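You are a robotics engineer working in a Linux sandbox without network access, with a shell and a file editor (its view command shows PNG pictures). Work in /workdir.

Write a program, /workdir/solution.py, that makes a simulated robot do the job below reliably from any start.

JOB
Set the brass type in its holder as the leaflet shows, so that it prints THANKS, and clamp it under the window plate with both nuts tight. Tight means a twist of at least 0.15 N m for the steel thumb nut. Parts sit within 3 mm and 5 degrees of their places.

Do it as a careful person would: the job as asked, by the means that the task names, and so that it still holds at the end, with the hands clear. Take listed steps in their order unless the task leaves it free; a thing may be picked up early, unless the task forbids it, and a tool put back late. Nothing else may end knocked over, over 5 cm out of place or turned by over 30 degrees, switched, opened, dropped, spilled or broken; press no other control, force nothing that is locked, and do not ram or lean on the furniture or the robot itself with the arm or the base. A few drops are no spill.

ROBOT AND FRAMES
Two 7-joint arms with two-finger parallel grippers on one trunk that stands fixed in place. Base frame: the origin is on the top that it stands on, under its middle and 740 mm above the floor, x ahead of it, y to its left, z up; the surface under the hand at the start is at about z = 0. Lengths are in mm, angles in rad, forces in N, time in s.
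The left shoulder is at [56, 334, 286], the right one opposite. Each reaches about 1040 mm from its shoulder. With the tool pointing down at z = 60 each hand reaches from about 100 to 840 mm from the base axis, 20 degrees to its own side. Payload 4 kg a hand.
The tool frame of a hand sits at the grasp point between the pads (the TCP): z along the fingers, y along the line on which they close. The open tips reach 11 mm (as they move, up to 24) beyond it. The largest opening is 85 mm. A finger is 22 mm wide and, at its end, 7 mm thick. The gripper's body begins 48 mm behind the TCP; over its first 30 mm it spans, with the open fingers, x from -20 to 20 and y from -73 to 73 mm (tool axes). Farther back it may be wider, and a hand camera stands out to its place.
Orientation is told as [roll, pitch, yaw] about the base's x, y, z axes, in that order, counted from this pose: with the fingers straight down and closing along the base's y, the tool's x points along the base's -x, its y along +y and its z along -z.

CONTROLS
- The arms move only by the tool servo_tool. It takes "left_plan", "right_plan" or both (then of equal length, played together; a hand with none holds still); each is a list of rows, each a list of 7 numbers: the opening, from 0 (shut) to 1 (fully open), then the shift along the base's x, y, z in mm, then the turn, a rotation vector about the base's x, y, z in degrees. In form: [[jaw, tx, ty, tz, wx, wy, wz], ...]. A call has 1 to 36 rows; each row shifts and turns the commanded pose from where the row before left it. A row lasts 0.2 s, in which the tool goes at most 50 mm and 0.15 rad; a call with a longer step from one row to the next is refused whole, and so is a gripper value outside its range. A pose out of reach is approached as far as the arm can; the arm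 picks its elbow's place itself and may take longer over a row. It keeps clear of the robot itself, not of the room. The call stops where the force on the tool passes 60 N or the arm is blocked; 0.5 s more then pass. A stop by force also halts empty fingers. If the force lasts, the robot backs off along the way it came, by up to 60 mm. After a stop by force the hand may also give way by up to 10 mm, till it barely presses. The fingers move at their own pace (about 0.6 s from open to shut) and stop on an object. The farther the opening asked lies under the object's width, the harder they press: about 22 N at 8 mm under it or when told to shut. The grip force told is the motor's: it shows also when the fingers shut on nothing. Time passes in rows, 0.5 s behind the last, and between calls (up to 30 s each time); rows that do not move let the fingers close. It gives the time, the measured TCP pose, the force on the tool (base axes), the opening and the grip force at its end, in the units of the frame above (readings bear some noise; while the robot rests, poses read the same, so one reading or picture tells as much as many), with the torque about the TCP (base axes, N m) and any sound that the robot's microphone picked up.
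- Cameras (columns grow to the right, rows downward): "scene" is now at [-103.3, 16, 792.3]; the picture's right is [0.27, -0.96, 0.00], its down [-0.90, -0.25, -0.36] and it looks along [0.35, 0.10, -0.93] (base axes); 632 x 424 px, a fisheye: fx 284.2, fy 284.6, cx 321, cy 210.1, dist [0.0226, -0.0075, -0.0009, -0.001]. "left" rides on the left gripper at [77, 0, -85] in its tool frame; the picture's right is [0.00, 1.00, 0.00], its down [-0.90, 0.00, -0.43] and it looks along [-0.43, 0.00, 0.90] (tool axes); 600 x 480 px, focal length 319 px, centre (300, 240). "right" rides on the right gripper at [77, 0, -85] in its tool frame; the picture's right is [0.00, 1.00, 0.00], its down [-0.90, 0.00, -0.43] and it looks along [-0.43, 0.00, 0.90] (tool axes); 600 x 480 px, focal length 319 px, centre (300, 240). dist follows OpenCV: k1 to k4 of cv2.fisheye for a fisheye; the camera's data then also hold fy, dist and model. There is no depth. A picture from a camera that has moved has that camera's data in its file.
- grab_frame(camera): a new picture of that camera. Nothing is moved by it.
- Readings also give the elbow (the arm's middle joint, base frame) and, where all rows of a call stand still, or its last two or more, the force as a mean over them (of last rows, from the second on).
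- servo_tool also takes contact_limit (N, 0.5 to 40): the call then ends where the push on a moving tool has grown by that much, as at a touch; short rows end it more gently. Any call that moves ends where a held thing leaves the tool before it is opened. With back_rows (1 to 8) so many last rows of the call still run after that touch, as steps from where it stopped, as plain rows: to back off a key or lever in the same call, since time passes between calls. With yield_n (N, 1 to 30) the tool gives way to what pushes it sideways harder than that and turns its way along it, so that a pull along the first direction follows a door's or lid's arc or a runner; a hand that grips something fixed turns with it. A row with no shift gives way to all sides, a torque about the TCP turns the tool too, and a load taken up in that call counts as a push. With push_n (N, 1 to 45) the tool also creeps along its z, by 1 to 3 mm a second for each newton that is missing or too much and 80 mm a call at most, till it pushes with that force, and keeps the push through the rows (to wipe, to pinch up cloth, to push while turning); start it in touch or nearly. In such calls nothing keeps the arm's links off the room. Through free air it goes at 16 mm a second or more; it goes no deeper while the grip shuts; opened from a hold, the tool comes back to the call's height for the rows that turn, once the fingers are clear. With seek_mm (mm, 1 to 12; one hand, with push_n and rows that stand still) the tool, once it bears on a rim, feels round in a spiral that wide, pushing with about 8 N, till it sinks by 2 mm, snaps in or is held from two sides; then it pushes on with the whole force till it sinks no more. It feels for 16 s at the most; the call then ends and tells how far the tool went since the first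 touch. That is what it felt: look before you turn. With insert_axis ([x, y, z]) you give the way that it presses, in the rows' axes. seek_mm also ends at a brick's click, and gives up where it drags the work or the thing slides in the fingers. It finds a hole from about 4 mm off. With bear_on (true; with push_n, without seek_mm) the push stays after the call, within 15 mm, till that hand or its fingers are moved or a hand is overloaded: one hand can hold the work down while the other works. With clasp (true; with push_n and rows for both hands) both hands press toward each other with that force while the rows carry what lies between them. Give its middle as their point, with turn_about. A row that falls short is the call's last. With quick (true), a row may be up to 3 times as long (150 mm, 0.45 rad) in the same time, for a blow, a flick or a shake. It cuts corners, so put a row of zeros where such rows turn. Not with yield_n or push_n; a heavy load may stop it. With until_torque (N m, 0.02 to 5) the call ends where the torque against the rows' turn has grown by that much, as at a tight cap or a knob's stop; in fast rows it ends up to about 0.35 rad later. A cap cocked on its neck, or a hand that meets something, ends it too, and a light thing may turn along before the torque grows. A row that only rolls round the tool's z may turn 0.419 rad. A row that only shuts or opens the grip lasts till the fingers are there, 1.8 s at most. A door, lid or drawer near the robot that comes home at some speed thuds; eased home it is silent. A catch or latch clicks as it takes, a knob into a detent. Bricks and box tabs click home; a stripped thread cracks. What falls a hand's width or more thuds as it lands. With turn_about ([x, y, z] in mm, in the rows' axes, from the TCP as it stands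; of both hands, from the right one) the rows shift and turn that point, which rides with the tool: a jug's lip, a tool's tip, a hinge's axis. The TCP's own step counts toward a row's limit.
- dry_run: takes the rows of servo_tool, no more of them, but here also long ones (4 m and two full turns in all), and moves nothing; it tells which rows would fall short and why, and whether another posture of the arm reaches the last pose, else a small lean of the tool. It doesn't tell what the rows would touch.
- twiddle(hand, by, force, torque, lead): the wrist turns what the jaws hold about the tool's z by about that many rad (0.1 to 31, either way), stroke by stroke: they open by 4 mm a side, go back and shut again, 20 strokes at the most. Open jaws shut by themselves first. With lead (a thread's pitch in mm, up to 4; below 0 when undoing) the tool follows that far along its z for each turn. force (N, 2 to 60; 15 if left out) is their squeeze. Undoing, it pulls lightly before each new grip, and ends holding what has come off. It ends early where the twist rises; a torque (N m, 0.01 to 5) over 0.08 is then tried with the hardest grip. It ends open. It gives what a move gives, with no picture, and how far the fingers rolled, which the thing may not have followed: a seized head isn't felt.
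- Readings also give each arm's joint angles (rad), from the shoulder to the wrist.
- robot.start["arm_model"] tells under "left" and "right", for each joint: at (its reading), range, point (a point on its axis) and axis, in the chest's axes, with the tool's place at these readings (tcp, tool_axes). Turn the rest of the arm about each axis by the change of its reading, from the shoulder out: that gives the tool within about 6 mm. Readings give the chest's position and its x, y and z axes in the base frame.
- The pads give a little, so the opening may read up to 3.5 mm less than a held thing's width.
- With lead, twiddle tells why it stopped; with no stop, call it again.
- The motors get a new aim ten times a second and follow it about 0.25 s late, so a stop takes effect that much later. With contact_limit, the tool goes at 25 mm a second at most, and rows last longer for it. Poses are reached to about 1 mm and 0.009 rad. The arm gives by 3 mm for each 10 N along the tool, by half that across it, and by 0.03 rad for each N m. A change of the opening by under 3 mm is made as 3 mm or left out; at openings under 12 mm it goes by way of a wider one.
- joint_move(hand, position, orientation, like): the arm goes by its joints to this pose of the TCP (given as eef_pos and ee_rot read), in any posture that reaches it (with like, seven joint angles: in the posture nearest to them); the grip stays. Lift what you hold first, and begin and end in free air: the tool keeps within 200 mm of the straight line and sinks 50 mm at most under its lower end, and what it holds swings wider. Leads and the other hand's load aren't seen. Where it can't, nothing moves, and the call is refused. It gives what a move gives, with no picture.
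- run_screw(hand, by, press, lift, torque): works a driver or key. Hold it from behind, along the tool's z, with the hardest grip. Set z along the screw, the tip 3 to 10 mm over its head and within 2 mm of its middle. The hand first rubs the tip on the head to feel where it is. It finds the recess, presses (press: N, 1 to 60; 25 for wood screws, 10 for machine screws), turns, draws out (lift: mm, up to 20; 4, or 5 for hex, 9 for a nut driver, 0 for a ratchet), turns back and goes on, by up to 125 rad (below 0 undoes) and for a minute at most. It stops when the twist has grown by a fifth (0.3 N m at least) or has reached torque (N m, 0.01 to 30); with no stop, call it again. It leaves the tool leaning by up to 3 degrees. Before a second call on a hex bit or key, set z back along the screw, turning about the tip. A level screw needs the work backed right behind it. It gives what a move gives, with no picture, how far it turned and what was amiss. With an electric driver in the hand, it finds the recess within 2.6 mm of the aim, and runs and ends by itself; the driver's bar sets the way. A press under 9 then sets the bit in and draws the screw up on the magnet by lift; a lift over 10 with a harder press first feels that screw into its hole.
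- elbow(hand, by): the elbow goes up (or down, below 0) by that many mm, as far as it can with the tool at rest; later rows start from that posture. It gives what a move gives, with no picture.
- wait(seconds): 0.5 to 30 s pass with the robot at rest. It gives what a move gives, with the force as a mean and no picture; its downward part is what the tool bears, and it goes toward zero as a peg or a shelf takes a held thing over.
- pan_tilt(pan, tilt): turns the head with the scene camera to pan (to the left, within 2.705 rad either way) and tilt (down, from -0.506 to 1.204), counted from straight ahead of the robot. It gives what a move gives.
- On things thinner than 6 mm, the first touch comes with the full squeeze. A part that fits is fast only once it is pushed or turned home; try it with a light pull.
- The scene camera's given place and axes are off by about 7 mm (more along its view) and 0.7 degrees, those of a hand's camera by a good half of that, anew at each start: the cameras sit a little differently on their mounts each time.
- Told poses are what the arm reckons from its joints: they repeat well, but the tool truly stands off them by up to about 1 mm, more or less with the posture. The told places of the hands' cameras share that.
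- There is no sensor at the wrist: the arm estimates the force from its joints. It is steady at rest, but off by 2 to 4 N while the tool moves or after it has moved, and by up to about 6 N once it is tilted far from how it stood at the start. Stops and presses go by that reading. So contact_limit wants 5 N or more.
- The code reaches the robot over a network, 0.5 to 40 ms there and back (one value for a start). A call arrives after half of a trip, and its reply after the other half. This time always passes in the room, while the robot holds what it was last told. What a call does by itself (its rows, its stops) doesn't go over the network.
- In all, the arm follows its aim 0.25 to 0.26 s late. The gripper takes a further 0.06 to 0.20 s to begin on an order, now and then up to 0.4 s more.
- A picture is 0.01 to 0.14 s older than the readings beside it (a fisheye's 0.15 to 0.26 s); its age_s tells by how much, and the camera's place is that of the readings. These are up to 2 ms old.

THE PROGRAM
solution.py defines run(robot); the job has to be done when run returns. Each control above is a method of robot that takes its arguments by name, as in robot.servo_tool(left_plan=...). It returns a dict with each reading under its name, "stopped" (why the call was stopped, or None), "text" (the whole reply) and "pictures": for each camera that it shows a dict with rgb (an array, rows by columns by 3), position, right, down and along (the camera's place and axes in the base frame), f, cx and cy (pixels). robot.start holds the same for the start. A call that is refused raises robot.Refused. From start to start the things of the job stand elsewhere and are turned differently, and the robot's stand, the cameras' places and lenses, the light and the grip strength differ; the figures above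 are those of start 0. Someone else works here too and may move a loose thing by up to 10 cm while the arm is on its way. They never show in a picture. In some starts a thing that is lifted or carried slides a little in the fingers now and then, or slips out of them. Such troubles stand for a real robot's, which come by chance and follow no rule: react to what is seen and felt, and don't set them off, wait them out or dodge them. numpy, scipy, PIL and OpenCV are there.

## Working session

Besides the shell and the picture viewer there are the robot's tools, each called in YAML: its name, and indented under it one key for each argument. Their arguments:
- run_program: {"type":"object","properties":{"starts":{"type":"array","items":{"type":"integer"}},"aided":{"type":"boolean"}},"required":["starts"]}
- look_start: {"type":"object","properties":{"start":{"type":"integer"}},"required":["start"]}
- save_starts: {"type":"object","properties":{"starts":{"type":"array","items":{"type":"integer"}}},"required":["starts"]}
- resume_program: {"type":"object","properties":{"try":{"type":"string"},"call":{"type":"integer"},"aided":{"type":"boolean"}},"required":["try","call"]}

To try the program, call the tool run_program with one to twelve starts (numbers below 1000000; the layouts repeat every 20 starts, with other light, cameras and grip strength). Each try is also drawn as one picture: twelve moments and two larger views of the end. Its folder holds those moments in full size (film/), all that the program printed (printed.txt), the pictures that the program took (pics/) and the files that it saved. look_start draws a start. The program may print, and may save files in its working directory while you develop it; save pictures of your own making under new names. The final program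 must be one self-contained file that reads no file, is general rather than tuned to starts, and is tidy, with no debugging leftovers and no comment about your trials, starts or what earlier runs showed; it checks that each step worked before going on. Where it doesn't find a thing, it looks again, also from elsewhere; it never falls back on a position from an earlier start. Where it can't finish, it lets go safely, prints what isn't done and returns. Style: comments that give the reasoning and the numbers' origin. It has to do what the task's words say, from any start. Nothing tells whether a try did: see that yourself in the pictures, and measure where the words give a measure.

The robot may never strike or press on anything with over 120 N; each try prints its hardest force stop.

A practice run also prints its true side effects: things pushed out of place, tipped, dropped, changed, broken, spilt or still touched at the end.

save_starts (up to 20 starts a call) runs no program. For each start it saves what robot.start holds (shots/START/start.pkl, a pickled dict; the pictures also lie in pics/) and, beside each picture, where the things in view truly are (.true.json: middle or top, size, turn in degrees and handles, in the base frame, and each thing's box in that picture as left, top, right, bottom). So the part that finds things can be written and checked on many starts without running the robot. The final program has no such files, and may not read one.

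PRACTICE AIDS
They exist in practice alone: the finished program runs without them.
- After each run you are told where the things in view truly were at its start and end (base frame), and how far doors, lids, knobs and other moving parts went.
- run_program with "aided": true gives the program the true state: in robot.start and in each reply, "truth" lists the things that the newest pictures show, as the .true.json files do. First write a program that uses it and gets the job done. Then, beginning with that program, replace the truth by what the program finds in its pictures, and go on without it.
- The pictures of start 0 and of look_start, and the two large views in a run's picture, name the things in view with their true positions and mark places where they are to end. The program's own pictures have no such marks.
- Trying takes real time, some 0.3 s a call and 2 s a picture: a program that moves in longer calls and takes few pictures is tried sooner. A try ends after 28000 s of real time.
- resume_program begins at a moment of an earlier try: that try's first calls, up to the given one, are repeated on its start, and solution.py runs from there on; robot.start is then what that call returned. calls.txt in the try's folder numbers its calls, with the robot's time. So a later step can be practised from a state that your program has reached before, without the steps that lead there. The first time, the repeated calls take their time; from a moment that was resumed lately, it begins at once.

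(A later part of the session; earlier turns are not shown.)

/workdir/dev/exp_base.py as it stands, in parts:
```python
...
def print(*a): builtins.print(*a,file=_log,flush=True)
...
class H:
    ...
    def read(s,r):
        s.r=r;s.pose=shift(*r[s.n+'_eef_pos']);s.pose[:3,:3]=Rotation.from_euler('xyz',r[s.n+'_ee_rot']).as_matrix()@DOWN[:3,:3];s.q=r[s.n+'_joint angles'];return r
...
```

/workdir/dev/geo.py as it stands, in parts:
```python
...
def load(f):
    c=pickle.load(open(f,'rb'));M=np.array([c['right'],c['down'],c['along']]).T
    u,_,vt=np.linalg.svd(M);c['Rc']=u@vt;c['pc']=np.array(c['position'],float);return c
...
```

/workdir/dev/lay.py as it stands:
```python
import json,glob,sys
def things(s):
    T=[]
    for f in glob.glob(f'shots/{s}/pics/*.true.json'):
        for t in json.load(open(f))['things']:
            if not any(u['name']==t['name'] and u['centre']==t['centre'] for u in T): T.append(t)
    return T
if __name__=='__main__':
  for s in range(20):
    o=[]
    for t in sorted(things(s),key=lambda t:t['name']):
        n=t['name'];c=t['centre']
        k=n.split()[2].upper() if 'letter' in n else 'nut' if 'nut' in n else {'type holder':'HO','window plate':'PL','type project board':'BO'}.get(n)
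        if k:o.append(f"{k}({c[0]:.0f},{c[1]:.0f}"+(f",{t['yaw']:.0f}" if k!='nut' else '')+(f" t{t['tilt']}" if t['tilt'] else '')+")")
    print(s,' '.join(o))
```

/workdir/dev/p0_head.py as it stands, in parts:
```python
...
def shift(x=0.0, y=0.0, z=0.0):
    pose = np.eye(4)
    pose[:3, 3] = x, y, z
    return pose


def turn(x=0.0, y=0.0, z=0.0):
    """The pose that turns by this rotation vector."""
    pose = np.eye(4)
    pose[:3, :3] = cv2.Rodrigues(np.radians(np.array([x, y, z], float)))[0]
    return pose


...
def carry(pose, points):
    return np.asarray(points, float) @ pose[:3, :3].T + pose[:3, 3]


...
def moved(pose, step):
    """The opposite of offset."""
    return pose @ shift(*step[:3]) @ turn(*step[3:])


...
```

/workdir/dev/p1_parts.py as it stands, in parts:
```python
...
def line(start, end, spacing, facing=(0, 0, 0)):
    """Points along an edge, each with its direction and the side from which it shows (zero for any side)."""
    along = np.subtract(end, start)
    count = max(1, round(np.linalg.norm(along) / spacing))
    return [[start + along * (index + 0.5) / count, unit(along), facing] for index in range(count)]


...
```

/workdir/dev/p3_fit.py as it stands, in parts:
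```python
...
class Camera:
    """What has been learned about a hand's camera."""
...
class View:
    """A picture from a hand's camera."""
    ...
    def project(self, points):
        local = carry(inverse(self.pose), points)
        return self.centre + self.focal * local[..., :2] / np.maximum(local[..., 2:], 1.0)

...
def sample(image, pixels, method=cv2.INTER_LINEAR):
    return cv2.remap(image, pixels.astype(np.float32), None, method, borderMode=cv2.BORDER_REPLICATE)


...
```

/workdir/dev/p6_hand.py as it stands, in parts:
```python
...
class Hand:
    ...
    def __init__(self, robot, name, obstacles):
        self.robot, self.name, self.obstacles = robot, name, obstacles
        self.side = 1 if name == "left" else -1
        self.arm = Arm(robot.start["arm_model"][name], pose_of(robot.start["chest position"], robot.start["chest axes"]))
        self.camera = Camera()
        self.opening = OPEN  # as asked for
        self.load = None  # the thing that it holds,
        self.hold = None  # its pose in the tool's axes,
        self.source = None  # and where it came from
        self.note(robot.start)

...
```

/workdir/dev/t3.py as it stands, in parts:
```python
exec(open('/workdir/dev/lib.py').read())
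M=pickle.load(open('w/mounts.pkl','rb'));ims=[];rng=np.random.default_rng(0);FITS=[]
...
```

View /workdir/runs/002_start0/pics/002_right.png

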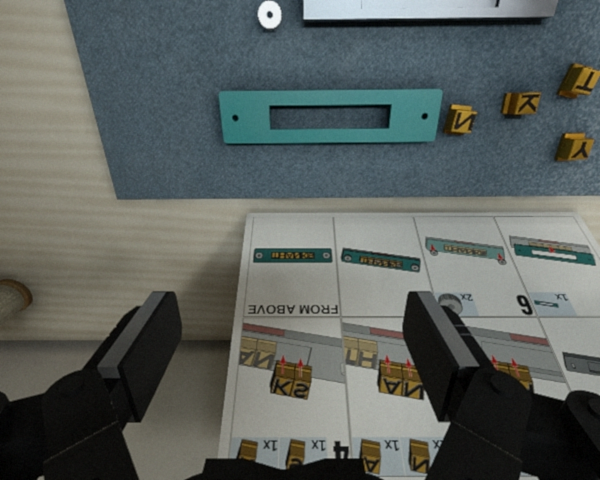

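```bash
cd /workdir; sed -n 1,108p runs/009_start0/log.txt | cut -c1-210
```

```text
left jm 4.1 dq 78 [-8.  0. -7. -0. -0. -0.  1.] [-0.5  0.2 -0.1  0.  -0.1  0.2] None 
right jm 6.4 dq 35 [-5.  0. -4. -0. -0. -0.  0.] [-0.3 -0.9  0.1  0.   0.   0.1] None 
left jm 7.9 dq 96 [-1.  0. -2. -0.  2.  0. -2.] [ 0.  -0.5  0.  -0.  -0.1 -0.1] None 
jaw 0 0.0 18.1 13.6 
STOP stopped in row 2 (left hand): the force on the tool passed its limit at 60 N (the readings are from after the stop); the commanded pose is now the measured one
SHORT left [230. 120.  42.   0.   0.  90.] [  0.  -0. -16.  -0.  -0.  -0.] [ 50.  25.  -1. 138.   2.  18.  37.]
down 25 -> 0.0 z 58.5 [1.0, -0.8, 0.9] 0.0 1.0 stopped in row 2 (left hand): the force on the tool changed by as much as was asked; the commanded pose now lies on the row's line, as far along as the tool got | 
down -20 -> -19.9 z 78.4 [0.8, -0.9, 1.5] 0.0 0.7 None | 
jaw 22 22.1 0.0 17.1 
SHORT left [230. 120.  42.   0.   0.  90.] [ 2. -6. -8.  0.  0. -0.] [ 49.  27.  -1. 138.   3.  15.  36.]
down 25 -> -1.7 z 51.3 [-0.1, 0.8, 6.9] 27.5 0.9 stopped in row 2 (left hand): the force on the tool changed by as much as was asked; the commanded pose now lies on the row's line, as far along as the tool got 
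down -20 -> -17.6 z 68.9 [-0.3, -1.2, 1.2] 19.5 0.8 stopped in row 1 (left hand): the held thing left the tool; the commanded pose is now the measured one | 
jaw 40 40.3 0.0 20.7 
STOP stopped in row 2 (left hand): the force on the tool passed its limit at 60 N (the readings are from after the stop); the commanded pose is now the measured one
SHORT left [230. 120.  42.   0.   0.  90.] [-0. -0. -6. -0.  0. -0.] [ 49.  27.  -2. 138.   3.  15.  36.]
down 25 -> 0.0 z 47.7 [0.3, -1.4, 1.7] 40.3 1.0 stopped in row 2 (left hand): the force on the tool changed by as much as was asked; the commanded pose now lies on the row's line, as far along as the tool got |
down -20 -> -20.3 z 68.0 [1.0, -0.7, 1.0] 40.3 0.7 None | 
jaw 60 60.5 0.1 24.5 
down 25 -> 15.5 z 26.8 [-0.8, -1.7, 2.5] 60.5 2.5 stopped in row 9 (left hand): the force on the tool changed by as much as was asked; the commanded pose now lies on the row's line, as far along as the tool got
down -20 -> -20.0 z 46.8 [0.2, 0.2, -0.3] 60.5 0.7 None | 
left jm 1.9 dq 25 [-1.  0. -2. -0.  1.  0. -1.] [-0.1 -0.2 -0.2  0.   0.2 -0.4] None 
jaw 40 40.3 0.1 31.7 
{'name': 'brass letter t type', 'centre': [248.0, 194.0, 20.0], 'size': [20.0, 30.0, 23.0], 'yaw': -101.0, 'tilt': 0, 'foot_top_z': [8.0, 31.0]}
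no posture [248.47702249 196.45406796  75.5          0.           0.
  79.        ]
{'name': 'brass letter t type', 'centre': [248.0, 194.0, 20.0], 'size': [20.0, 30.0, 23.0], 'yaw': -101.0, 'tilt': 0, 'foot_top_z': [8.0, 31.0]}
jaw 0 22.1 21.7 36.7 
down -50 -> -50.5 z 90.7 [0.1, -0.4, -2.1] 22.1 1.0 None | 
left jm 3.6 dq 66 [-1. -0. -1. -0.  1. -0. -0.] [-0.2 -0.2  0.1 -0.1  0.1  0.2] None 
[  0.15         0.3        -10.2         -0.11429311   0.11488941
  -0.29803372]
down 14 -> 2.9 z 57.8 [-0.4, -0.7, 1.7] 22.1 1.3 stopped in row 4 (left hand): the force on the tool changed by as much as was asked; the commanded pose now lies on the row's line, as far along as the tool got 
jaw 32 32.3 0.0 44.5 
down -40 -> -40.4 z 98.1 [1.2, 0.5, -0.9] 32.3 1.0 None | 
[{'name': 'brass letter t type', 'centre': [240.0, -38.0, 33.0], 'size': [20.0, 30.0, 23.0], 'yaw': -90.0, 'tilt': 17, 'foot_top_z': [18.0, 49.0]}]
left jm 3.2 dq 49 [-0. -0.  0.  0. -0.  0.  0.] [ 0.2  0.  -0.5  0.   0.2 -0.3] None 
jaw 40 40.3 0.0 49.6 
{'name': 'brass letter a type', 'centre': [322.0, 279.0, 20.0], 'size': [23.0, 30.0, 23.0], 'yaw': -46.0, 'tilt': 0, 'foot_top_z': [8.0, 31.0]}
left jm 2.7 dq 39 [-0.  0.  0.  0. -1.  0.  1.] [-0.3 -0.1  0.3 -0.2  0.1 -0. ] None 
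{'name': 'brass letter a type', 'centre': [322.0, 279.0, 20.0], 'size': [23.0, 30.0, 23.0], 'yaw': -46.0, 'tilt': 0, 'foot_top_z': [8.0, 31.0]}
jaw 0 22.1 21.7 55.4 
down -50 -> -50.4 z 91.2 [0.4, 0.3, -0.6] 22.1 1.0 None | 
left jm 2.9 dq 50 [-2. -0. -2.  0.  1. -0. -1.] [ 0.3  0.1  0.1 -0.2  0.3  0.2] None 
[ -0.75         0.         -10.2          0.17085439  -0.28709655
  -0.41230918]
down 14 -> 2.8 z 57.9 [0.1, -0.3, 2.4] 22.1 1.4 stopped in row 4 (left hand): the force on the tool changed by as much as was asked; the commanded pose now lies on the row's line, as far along as the tool got |
jaw 32 32.3 0.0 62.8 
down -40 -> -40.7 z 98.5 [1.0, 0.4, 1.1] 32.3 1.0 None | 
[{'name': 'brass letter a type', 'centre': [240.0, 4.0, 34.0], 'size': [23.0, 30.0, 23.0], 'yaw': -90.0, 'tilt': 19, 'foot_top_z': [18.0, 50.0]}]
left jm 1.7 dq 22 [-2.  0. -3.  0.  2. -0. -2.] [ 0.   0.1  0.3  0.1 -0.  -0.2] None 
jaw 40 40.3 0.1 66.5 
{'name': 'brass letter n type', 'centre': [356.0, 65.0, 20.0], 'size': [22.0, 30.0, 23.0], 'yaw': -95.0, 'tilt': 0, 'foot_top_z': [8.0, 31.0]}
left jm 1.1 dq 8 [ 0.  0.  0. -0. -0.  0. -0.] [-0.5 -0.1  0.4  0.  -0.1  0. ] None 
{'name': 'brass letter n type', 'centre': [356.0, 65.0, 20.0], 'size': [22.0, 30.0, 23.0], 'yaw': -95.0, 'tilt': 0, 'foot_top_z': [8.0, 31.0]}
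jaw 0 22.1 21.8 70.7 
down -50 -> -50.0 z 90.3 [0.3, 0.4, -0.2] 22.1 0.9 None | 
left jm 1.9 dq 22 [-0.  0.  0. -0. -0.  0.  1.] [ 0.1  0.2  0.1 -0.2 -0.   0.2] None 
[-0.2         0.3        -9.7         0.22888438 -0.11518744 -0.29791883]
down 14 -> 2.4 z 57.8 [0.8, -0.2, 1.8] 22.1 1.2 stopped in row 3 (left hand): the force on the tool changed by as much as was asked; the commanded pose now lies on the row's line, as far along as the tool got |
jaw 32 32.3 0.1 76.7 
down -40 -> -41.1 z 98.8 [2.3, -0.6, 1.5] 32.3 0.9 None | 
[{'name': 'brass letter n type', 'centre': [239.0, 28.0, 34.0], 'size': [22.0, 30.0, 23.0], 'yaw': -90.0, 'tilt': 20, 'foot_top_z': [18.0, 50.0]}]
left jm 1.9 dq 24 [-1. -0. -1.  0.  0. -0. -1.] [-0.5  0.   0.1  0.1  0.1 -0.3] None 
jaw 40 40.3 0.1 80.5 
{'name': 'brass letter k type', 'centre': [339.0, 127.0, 20.0], 'size': [20.0, 30.0, 23.0], 'yaw': -178.0, 'tilt': 0, 'foot_top_z': [8.0, 31.0]}
left jm 5.2 dq 89 [-0. -0.  0. -0. -1.  0.  1.] [-0.3  0.3 -0.2  0.2  0.2  0.1] None 
{'name': 'brass letter k type', 'centre': [339.0, 127.0, 20.0], 'size': [20.0, 30.0, 23.0], 'yaw': -178.0, 'tilt': 0, 'foot_top_z': [8.0, 31.0]}
jaw 0 22.1 22.0 88.6 
down -50 -> -50.5 z 90.8 [1.9, -1.7, -1.4] 22.1 1.0 None | 
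left jm 6.3 dq 108 [-0.  0. -1. -0.  1.  0. -1.] [ 0.6  0.   0.6  0.  -0.2  0.2] None 
[ -0.7          0.1        -10.5          0.22992749   0.28588157
  -0.29872045]
down 14 -> 3.6 z 57.4 [0.0, -0.8, 1.7] 22.1 1.5 stopped in row 4 (left hand): the force on the tool changed by as much as was asked; the commanded pose now lies on the row's line, as far along as the tool got |
jaw 32 32.3 0.2 99.3 
down -40 -> -40.2 z 97.5 [0.6, -0.1, 1.0] 32.3 0.9 None | 
[{'name': 'brass letter k type', 'centre': [239.0, 49.0, 34.0], 'size': [20.0, 30.0, 23.0], 'yaw': -90.0, 'tilt': 20, 'foot_top_z': [18.0, 50.0]}]
no posture [260. 343. 110.   0.   0.  90.]
jaw 40 40.3 0.0 101.2 
{'name': 'brass letter s type', 'centre': [260.0, 343.0, 20.0], 'size': [18.0, 30.0, 23.0], 'yaw': -144.0, 'tilt': 0, 'foot_top_z': [8.0, 31.0]}
no posture [262.02254249 344.46946313  75.5          0.           0.
  36.        ]
{'name': 'brass letter s type', 'centre': [260.0, 343.0, 20.0], 'size': [18.0, 30.0, 23.0], 'yaw': -144.0, 'tilt': 0, 'foot_top_z': [8.0, 31.0]}
SHORT left [262. 344.  70.   0.   0.  36.] [ 52. -66.  -8.  -0.   0. -15.] [-34.  51. -86. 145.  68.  57.  25.]
SHORT left [262. 344.  40.   0.   0.  36.] [ 46. -59. -35.  -0.   0. -14.] [-36.  53. -86. 145.  69.  58.  28.]
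jaw 0 0.0 15.9 107.0 
down -50 -> -50.5 z 125.6 [-1.6, -0.7, 2.2] 0.0 0.9 None | 
left jm 5.1 dq 98 [-1. -0. -1. -0.  1.  0. -1.] [ 0.3 -0.1 -0.5  0.   0.1 -0. ] None 
[-3.00000000e-01  0.00000000e+00 -9.20000000e+00  1.16696151e-05
  1.14591559e-01 -1.16696112e-02]
down 14 -> 10.6 z 49.1 [1.6, 0.7, 1.0] 0.0 2.3 stopped in row 7 (left hand): the force on the tool changed by as much as was asked; the commanded pose now lies on the row's line, as far along as the tool got | 
jaw 32 31.9 0.0 117.3 
down -40 -> -40.6 z 89.7 [-0.4, -0.1, -0.2] 31.9 1.0 None | 
[{'name': 'brass letter s type', 'centre': [260.0, 343.0, 20.0], 'size': [18.0, 30.0, 23.0], 'yaw': -144.0, 'tilt': 0, 'foot_top_z': [8.0, 31.0]}]
jaw 70 69.9 0.0 119.4 
left jm 2.3 dq 35 [-2.  0. -3. -0.  2. -0. -2.] [ 0.3 -0.3  0.  -0.1  0.1 -0. ] None 
jaw 0 52.1 21.9 124.5 
down -60 -> -60.5 z 98.2 [1.0, 0.3, -0.2] 52.1 1.2 None | 
left jm 2.0 dq 27 [-1.  0. -2. -0.  2.  0. -2.] [ 0.4  0.4  0.   0.  -0.2  0.1] None 
down 26 -> 4.1 z 62.2 [-0.2, 0.2, 2.2] 52.1 1.4 stopped in row 4 (left hand): the force on the tool changed by as much as was asked; the commanded pose now lies on the row's line, as far along as the tool got |
jaw 66 66.4 0.1 131.0 
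down -60 -> -60.4 z 122.5 [-1.3, -1.1, 1.7] 66.4 1.1 None | 
[{'name': 'type holder', 'centre': [236.0, 14.0, 24.0], 'size': [236.0, 46.0, 32.0], 'yaw': -87.0, 'tilt': 0, 'foot_top_z': [8.0, 40.0]}, {'name': 'brass letter t type', 'centre': [240.0, -38.0, 33.0], 'size': 
jaw 40 39.7 0.1 133.2 
left jm 1.9 dq 22 [ 0.  0.  0. -0. -0.  0.  0.] [ 0.5 -0.1  0.   0.   0.  -0. ] None 
{'name': 'steel thumb nut', 'centre': [181.0, -138.0, 13.0], 'size': [23.0, 22.0, 10.0], 'yaw': 71.0, 'tilt': 0, 'foot_top_z': [8.0, 18.0]}
jaw 0 22.9 21.7 137.4 
down -60 -> -60.8 z 94.2 [1.2, 0.4, 0.4] 22.9 1.1 None | 
left jm 1.2 dq 9 [-1. -0. -1.  0.  1. -0. -1.] [-0.3 -0.4 -0.3  0.   0.1 -0. ] None 
```

```bash
cd /workdir; python3 - <<'E'
import pickle,cv2,numpy as np
d=pickle.load(open('runs/002_start0/leaf_all.pkl','rb'))
im=d['rgb'][:,:,::-1]
im=cv2.rotate(im,cv2.ROTATE_180)
im=cv2.resize((255*(im/255.)**.8).astype('u1'),None,fx=1.7,fy=1.7,interpolation=cv2.INTER_CUBIC)
cv2.imwrite('w/a.png',im)
E
```

```text
(no output)
```

View /workdir/w/a.png

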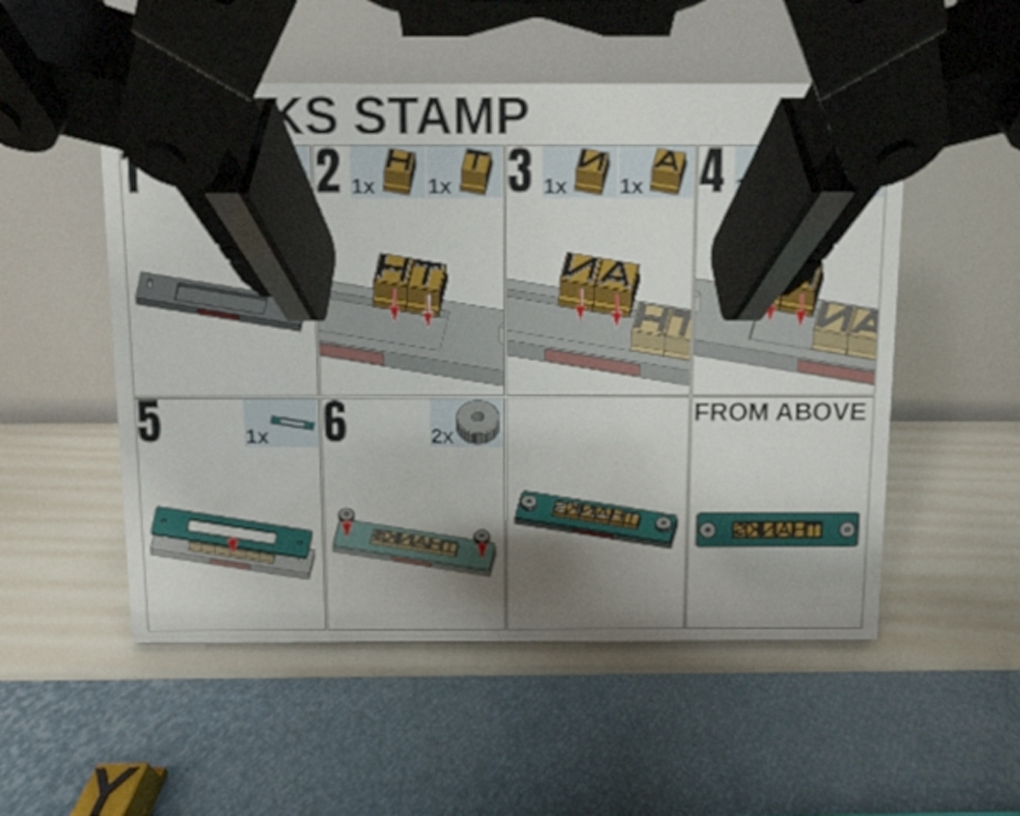

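```bash
cd /workdir; cat > dev/m9.py <<'E'
exec(open('/workdir/dev/lib.py').read())
D=pickle.load(open('runs/009_start0/data.pkl','rb'));cam=Camera();cam.mount=moved(np.eye(4),[0.2,0.9,6.0,-.34,.02,.18])
print(list(D))
v=D['end'];V=View(v,cam,v['pose'],v['width'])
P=shift(352,-76,18)@turn(z=-90)
g=np.dstack([*np.meshgrid(np.arange(-130,130,.33),-np.arange(-45,45,.33)),np.zeros((273,788))])
im=sample(V.image,V.project(carry(P,g)))[:,:,::-1];im=(255*(im/255)**.6).astype('u1').copy()
for x in range(-120,121,20): cv2.putText(im,str(x),(int((x+130)/.33)-10,12),0,.4,(0,255,255),1);cv2.line(im,(int((x+130)/.33),14),(int((x+130)/.33),24),(0,255,255))
for y in (-26,26): cv2.line(im,(0,int((45-y)/.33)),(788,int((45-y)/.33)),(0,0,255))
ims=[im]
row=[cv2.resize((255*(D[k]['rgb'][:,:,::-1]/255.)**.7).astype('u1'),(394,315)) for k in('p1','p4')]
cv2.imwrite('w/a.png',np.vstack([im,np.hstack(row)]))
print(pickle.load(open('shots/0/start.pkl','rb'))['arm_model']['left']['range'])
for s in range(20):
    d=pickle.load(open(f'shots/{s}/start.pkl','rb'));print(s,d['left_eef_pos'],d['right_eef_pos'],d['chest position'])
E
python3 dev/m9.py
```

```text
['t0', 't1', 't2', 't3', 't4', 't5', 't6', 't7', 't8', 'a0', 'a1', 'a2', 'a3', 'a4', 'a5', 'a6', 'a7', 'a8', 'n0', 'n1', 'n2', 'n3', 'n4', 'n5', 'n6', 'n7', 'n8', 'k0', 'k1', 'k2', 'k3', 'k4', 'k5', 'k6', 'k7', 'k8', 's0', 's1', 's2', 's3', 's4', 's5', 's6', 's7', 's8', 'p0', 'p1', 'p2', 'p3', 'p4', 'p5', 'p6', 'u00', 'u01', 'u02', 'u03', 'u04', 'u05', 'u060', 'u061', 'u07', 'u10', 'u11', 'u12', 'u13', 'u14', 'u15', 'u160', 'u161', 'u17', 'end']
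[[-3.05433, 3.05433], [-2.19911, 2.19911], [-3.05433, 3.05433], [0.03491, 2.53073], [-3.05433, 3.05433], [-2.04204, 2.04204], [-3.05433, 3.05433]]
0 [455.8, 295.9, 249.6] [446.5, -110.5, 300.5] [-0.0, -0.1, 285.9]
1 [430.2, 424.8, 341.4] [455.1, -68.5, 265.9] [0.1, 0.1, 285.7]
2 [402.3, 223.0, 357.7] [444.1, -119.4, 281.9] [0.2, -0.0, 285.9]
3 [441.7, 318.3, 305.1] [456.7, -53.4, 255.7] [0.0, 0.2, 285.8]
4 [402.7, 222.4, 328.4] [437.5, -140.7, 316.4] [-0.1, -0.2, 285.7]
5 [434.4, 150.1, 303.4] [436.2, -146.2, 279.6] [0.1, -0.2, 285.9]
6 [437.5, 140.7, 351.2] [467.2, -278.9, 251.8] [0.1, -0.0, 285.9]
7 [440.3, 446.6, 300.7] [375.4, 27.0, 322.6] [0.1, 0.1, 285.9]
8 [482.1, 250.7, 330.6] [364.7, -93.4, 350.3] [-0.0, -0.1, 285.7]
9 [451.9, 301.7, 263.5] [535.9, -89.2, 252.2] [-0.1, 0.2, 285.9]
10 [357.3, 547.7, 344.6] [375.5, 15.6, 346.9] [-0.0, 0.1, 285.6]
11 [442.9, 315.5, 348.7] [374.9, -28.8, 341.6] [0.1, -0.0, 285.7]
12 [429.6, 162.7, 314.6] [440.4, -132.6, 318.6] [-0.0, -0.0, 285.7]
13 [415.7, 197.0, 356.6] [443.1, -122.0, 334.1] [-0.1, 0.0, 285.9]
14 [396.8, 232.4, 353.7] [445.0, -115.4, 257.1] [-0.2, 0.1, 286.0]
15 [484.0, 247.6, 257.0] [435.7, -148.2, 267.6] [0.0, 0.0, 285.9]
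16 [494.7, 224.0, 249.2] [431.0, -159.5, 342.3] [0.1, -0.0, 285.6]
17 [489.3, 234.9, 247.7] [483.7, -247.8, 283.4] [0.2, -0.0, 285.7]
18 [517.9, 375.9, 254.7] [454.3, -68.8, 255.3] [0.1, -0.1, 286.0]
19 [445.0, 115.7, 308.9] [481.8, -364.7, 292.3] [-0.0, 0.1, 285.9]
```

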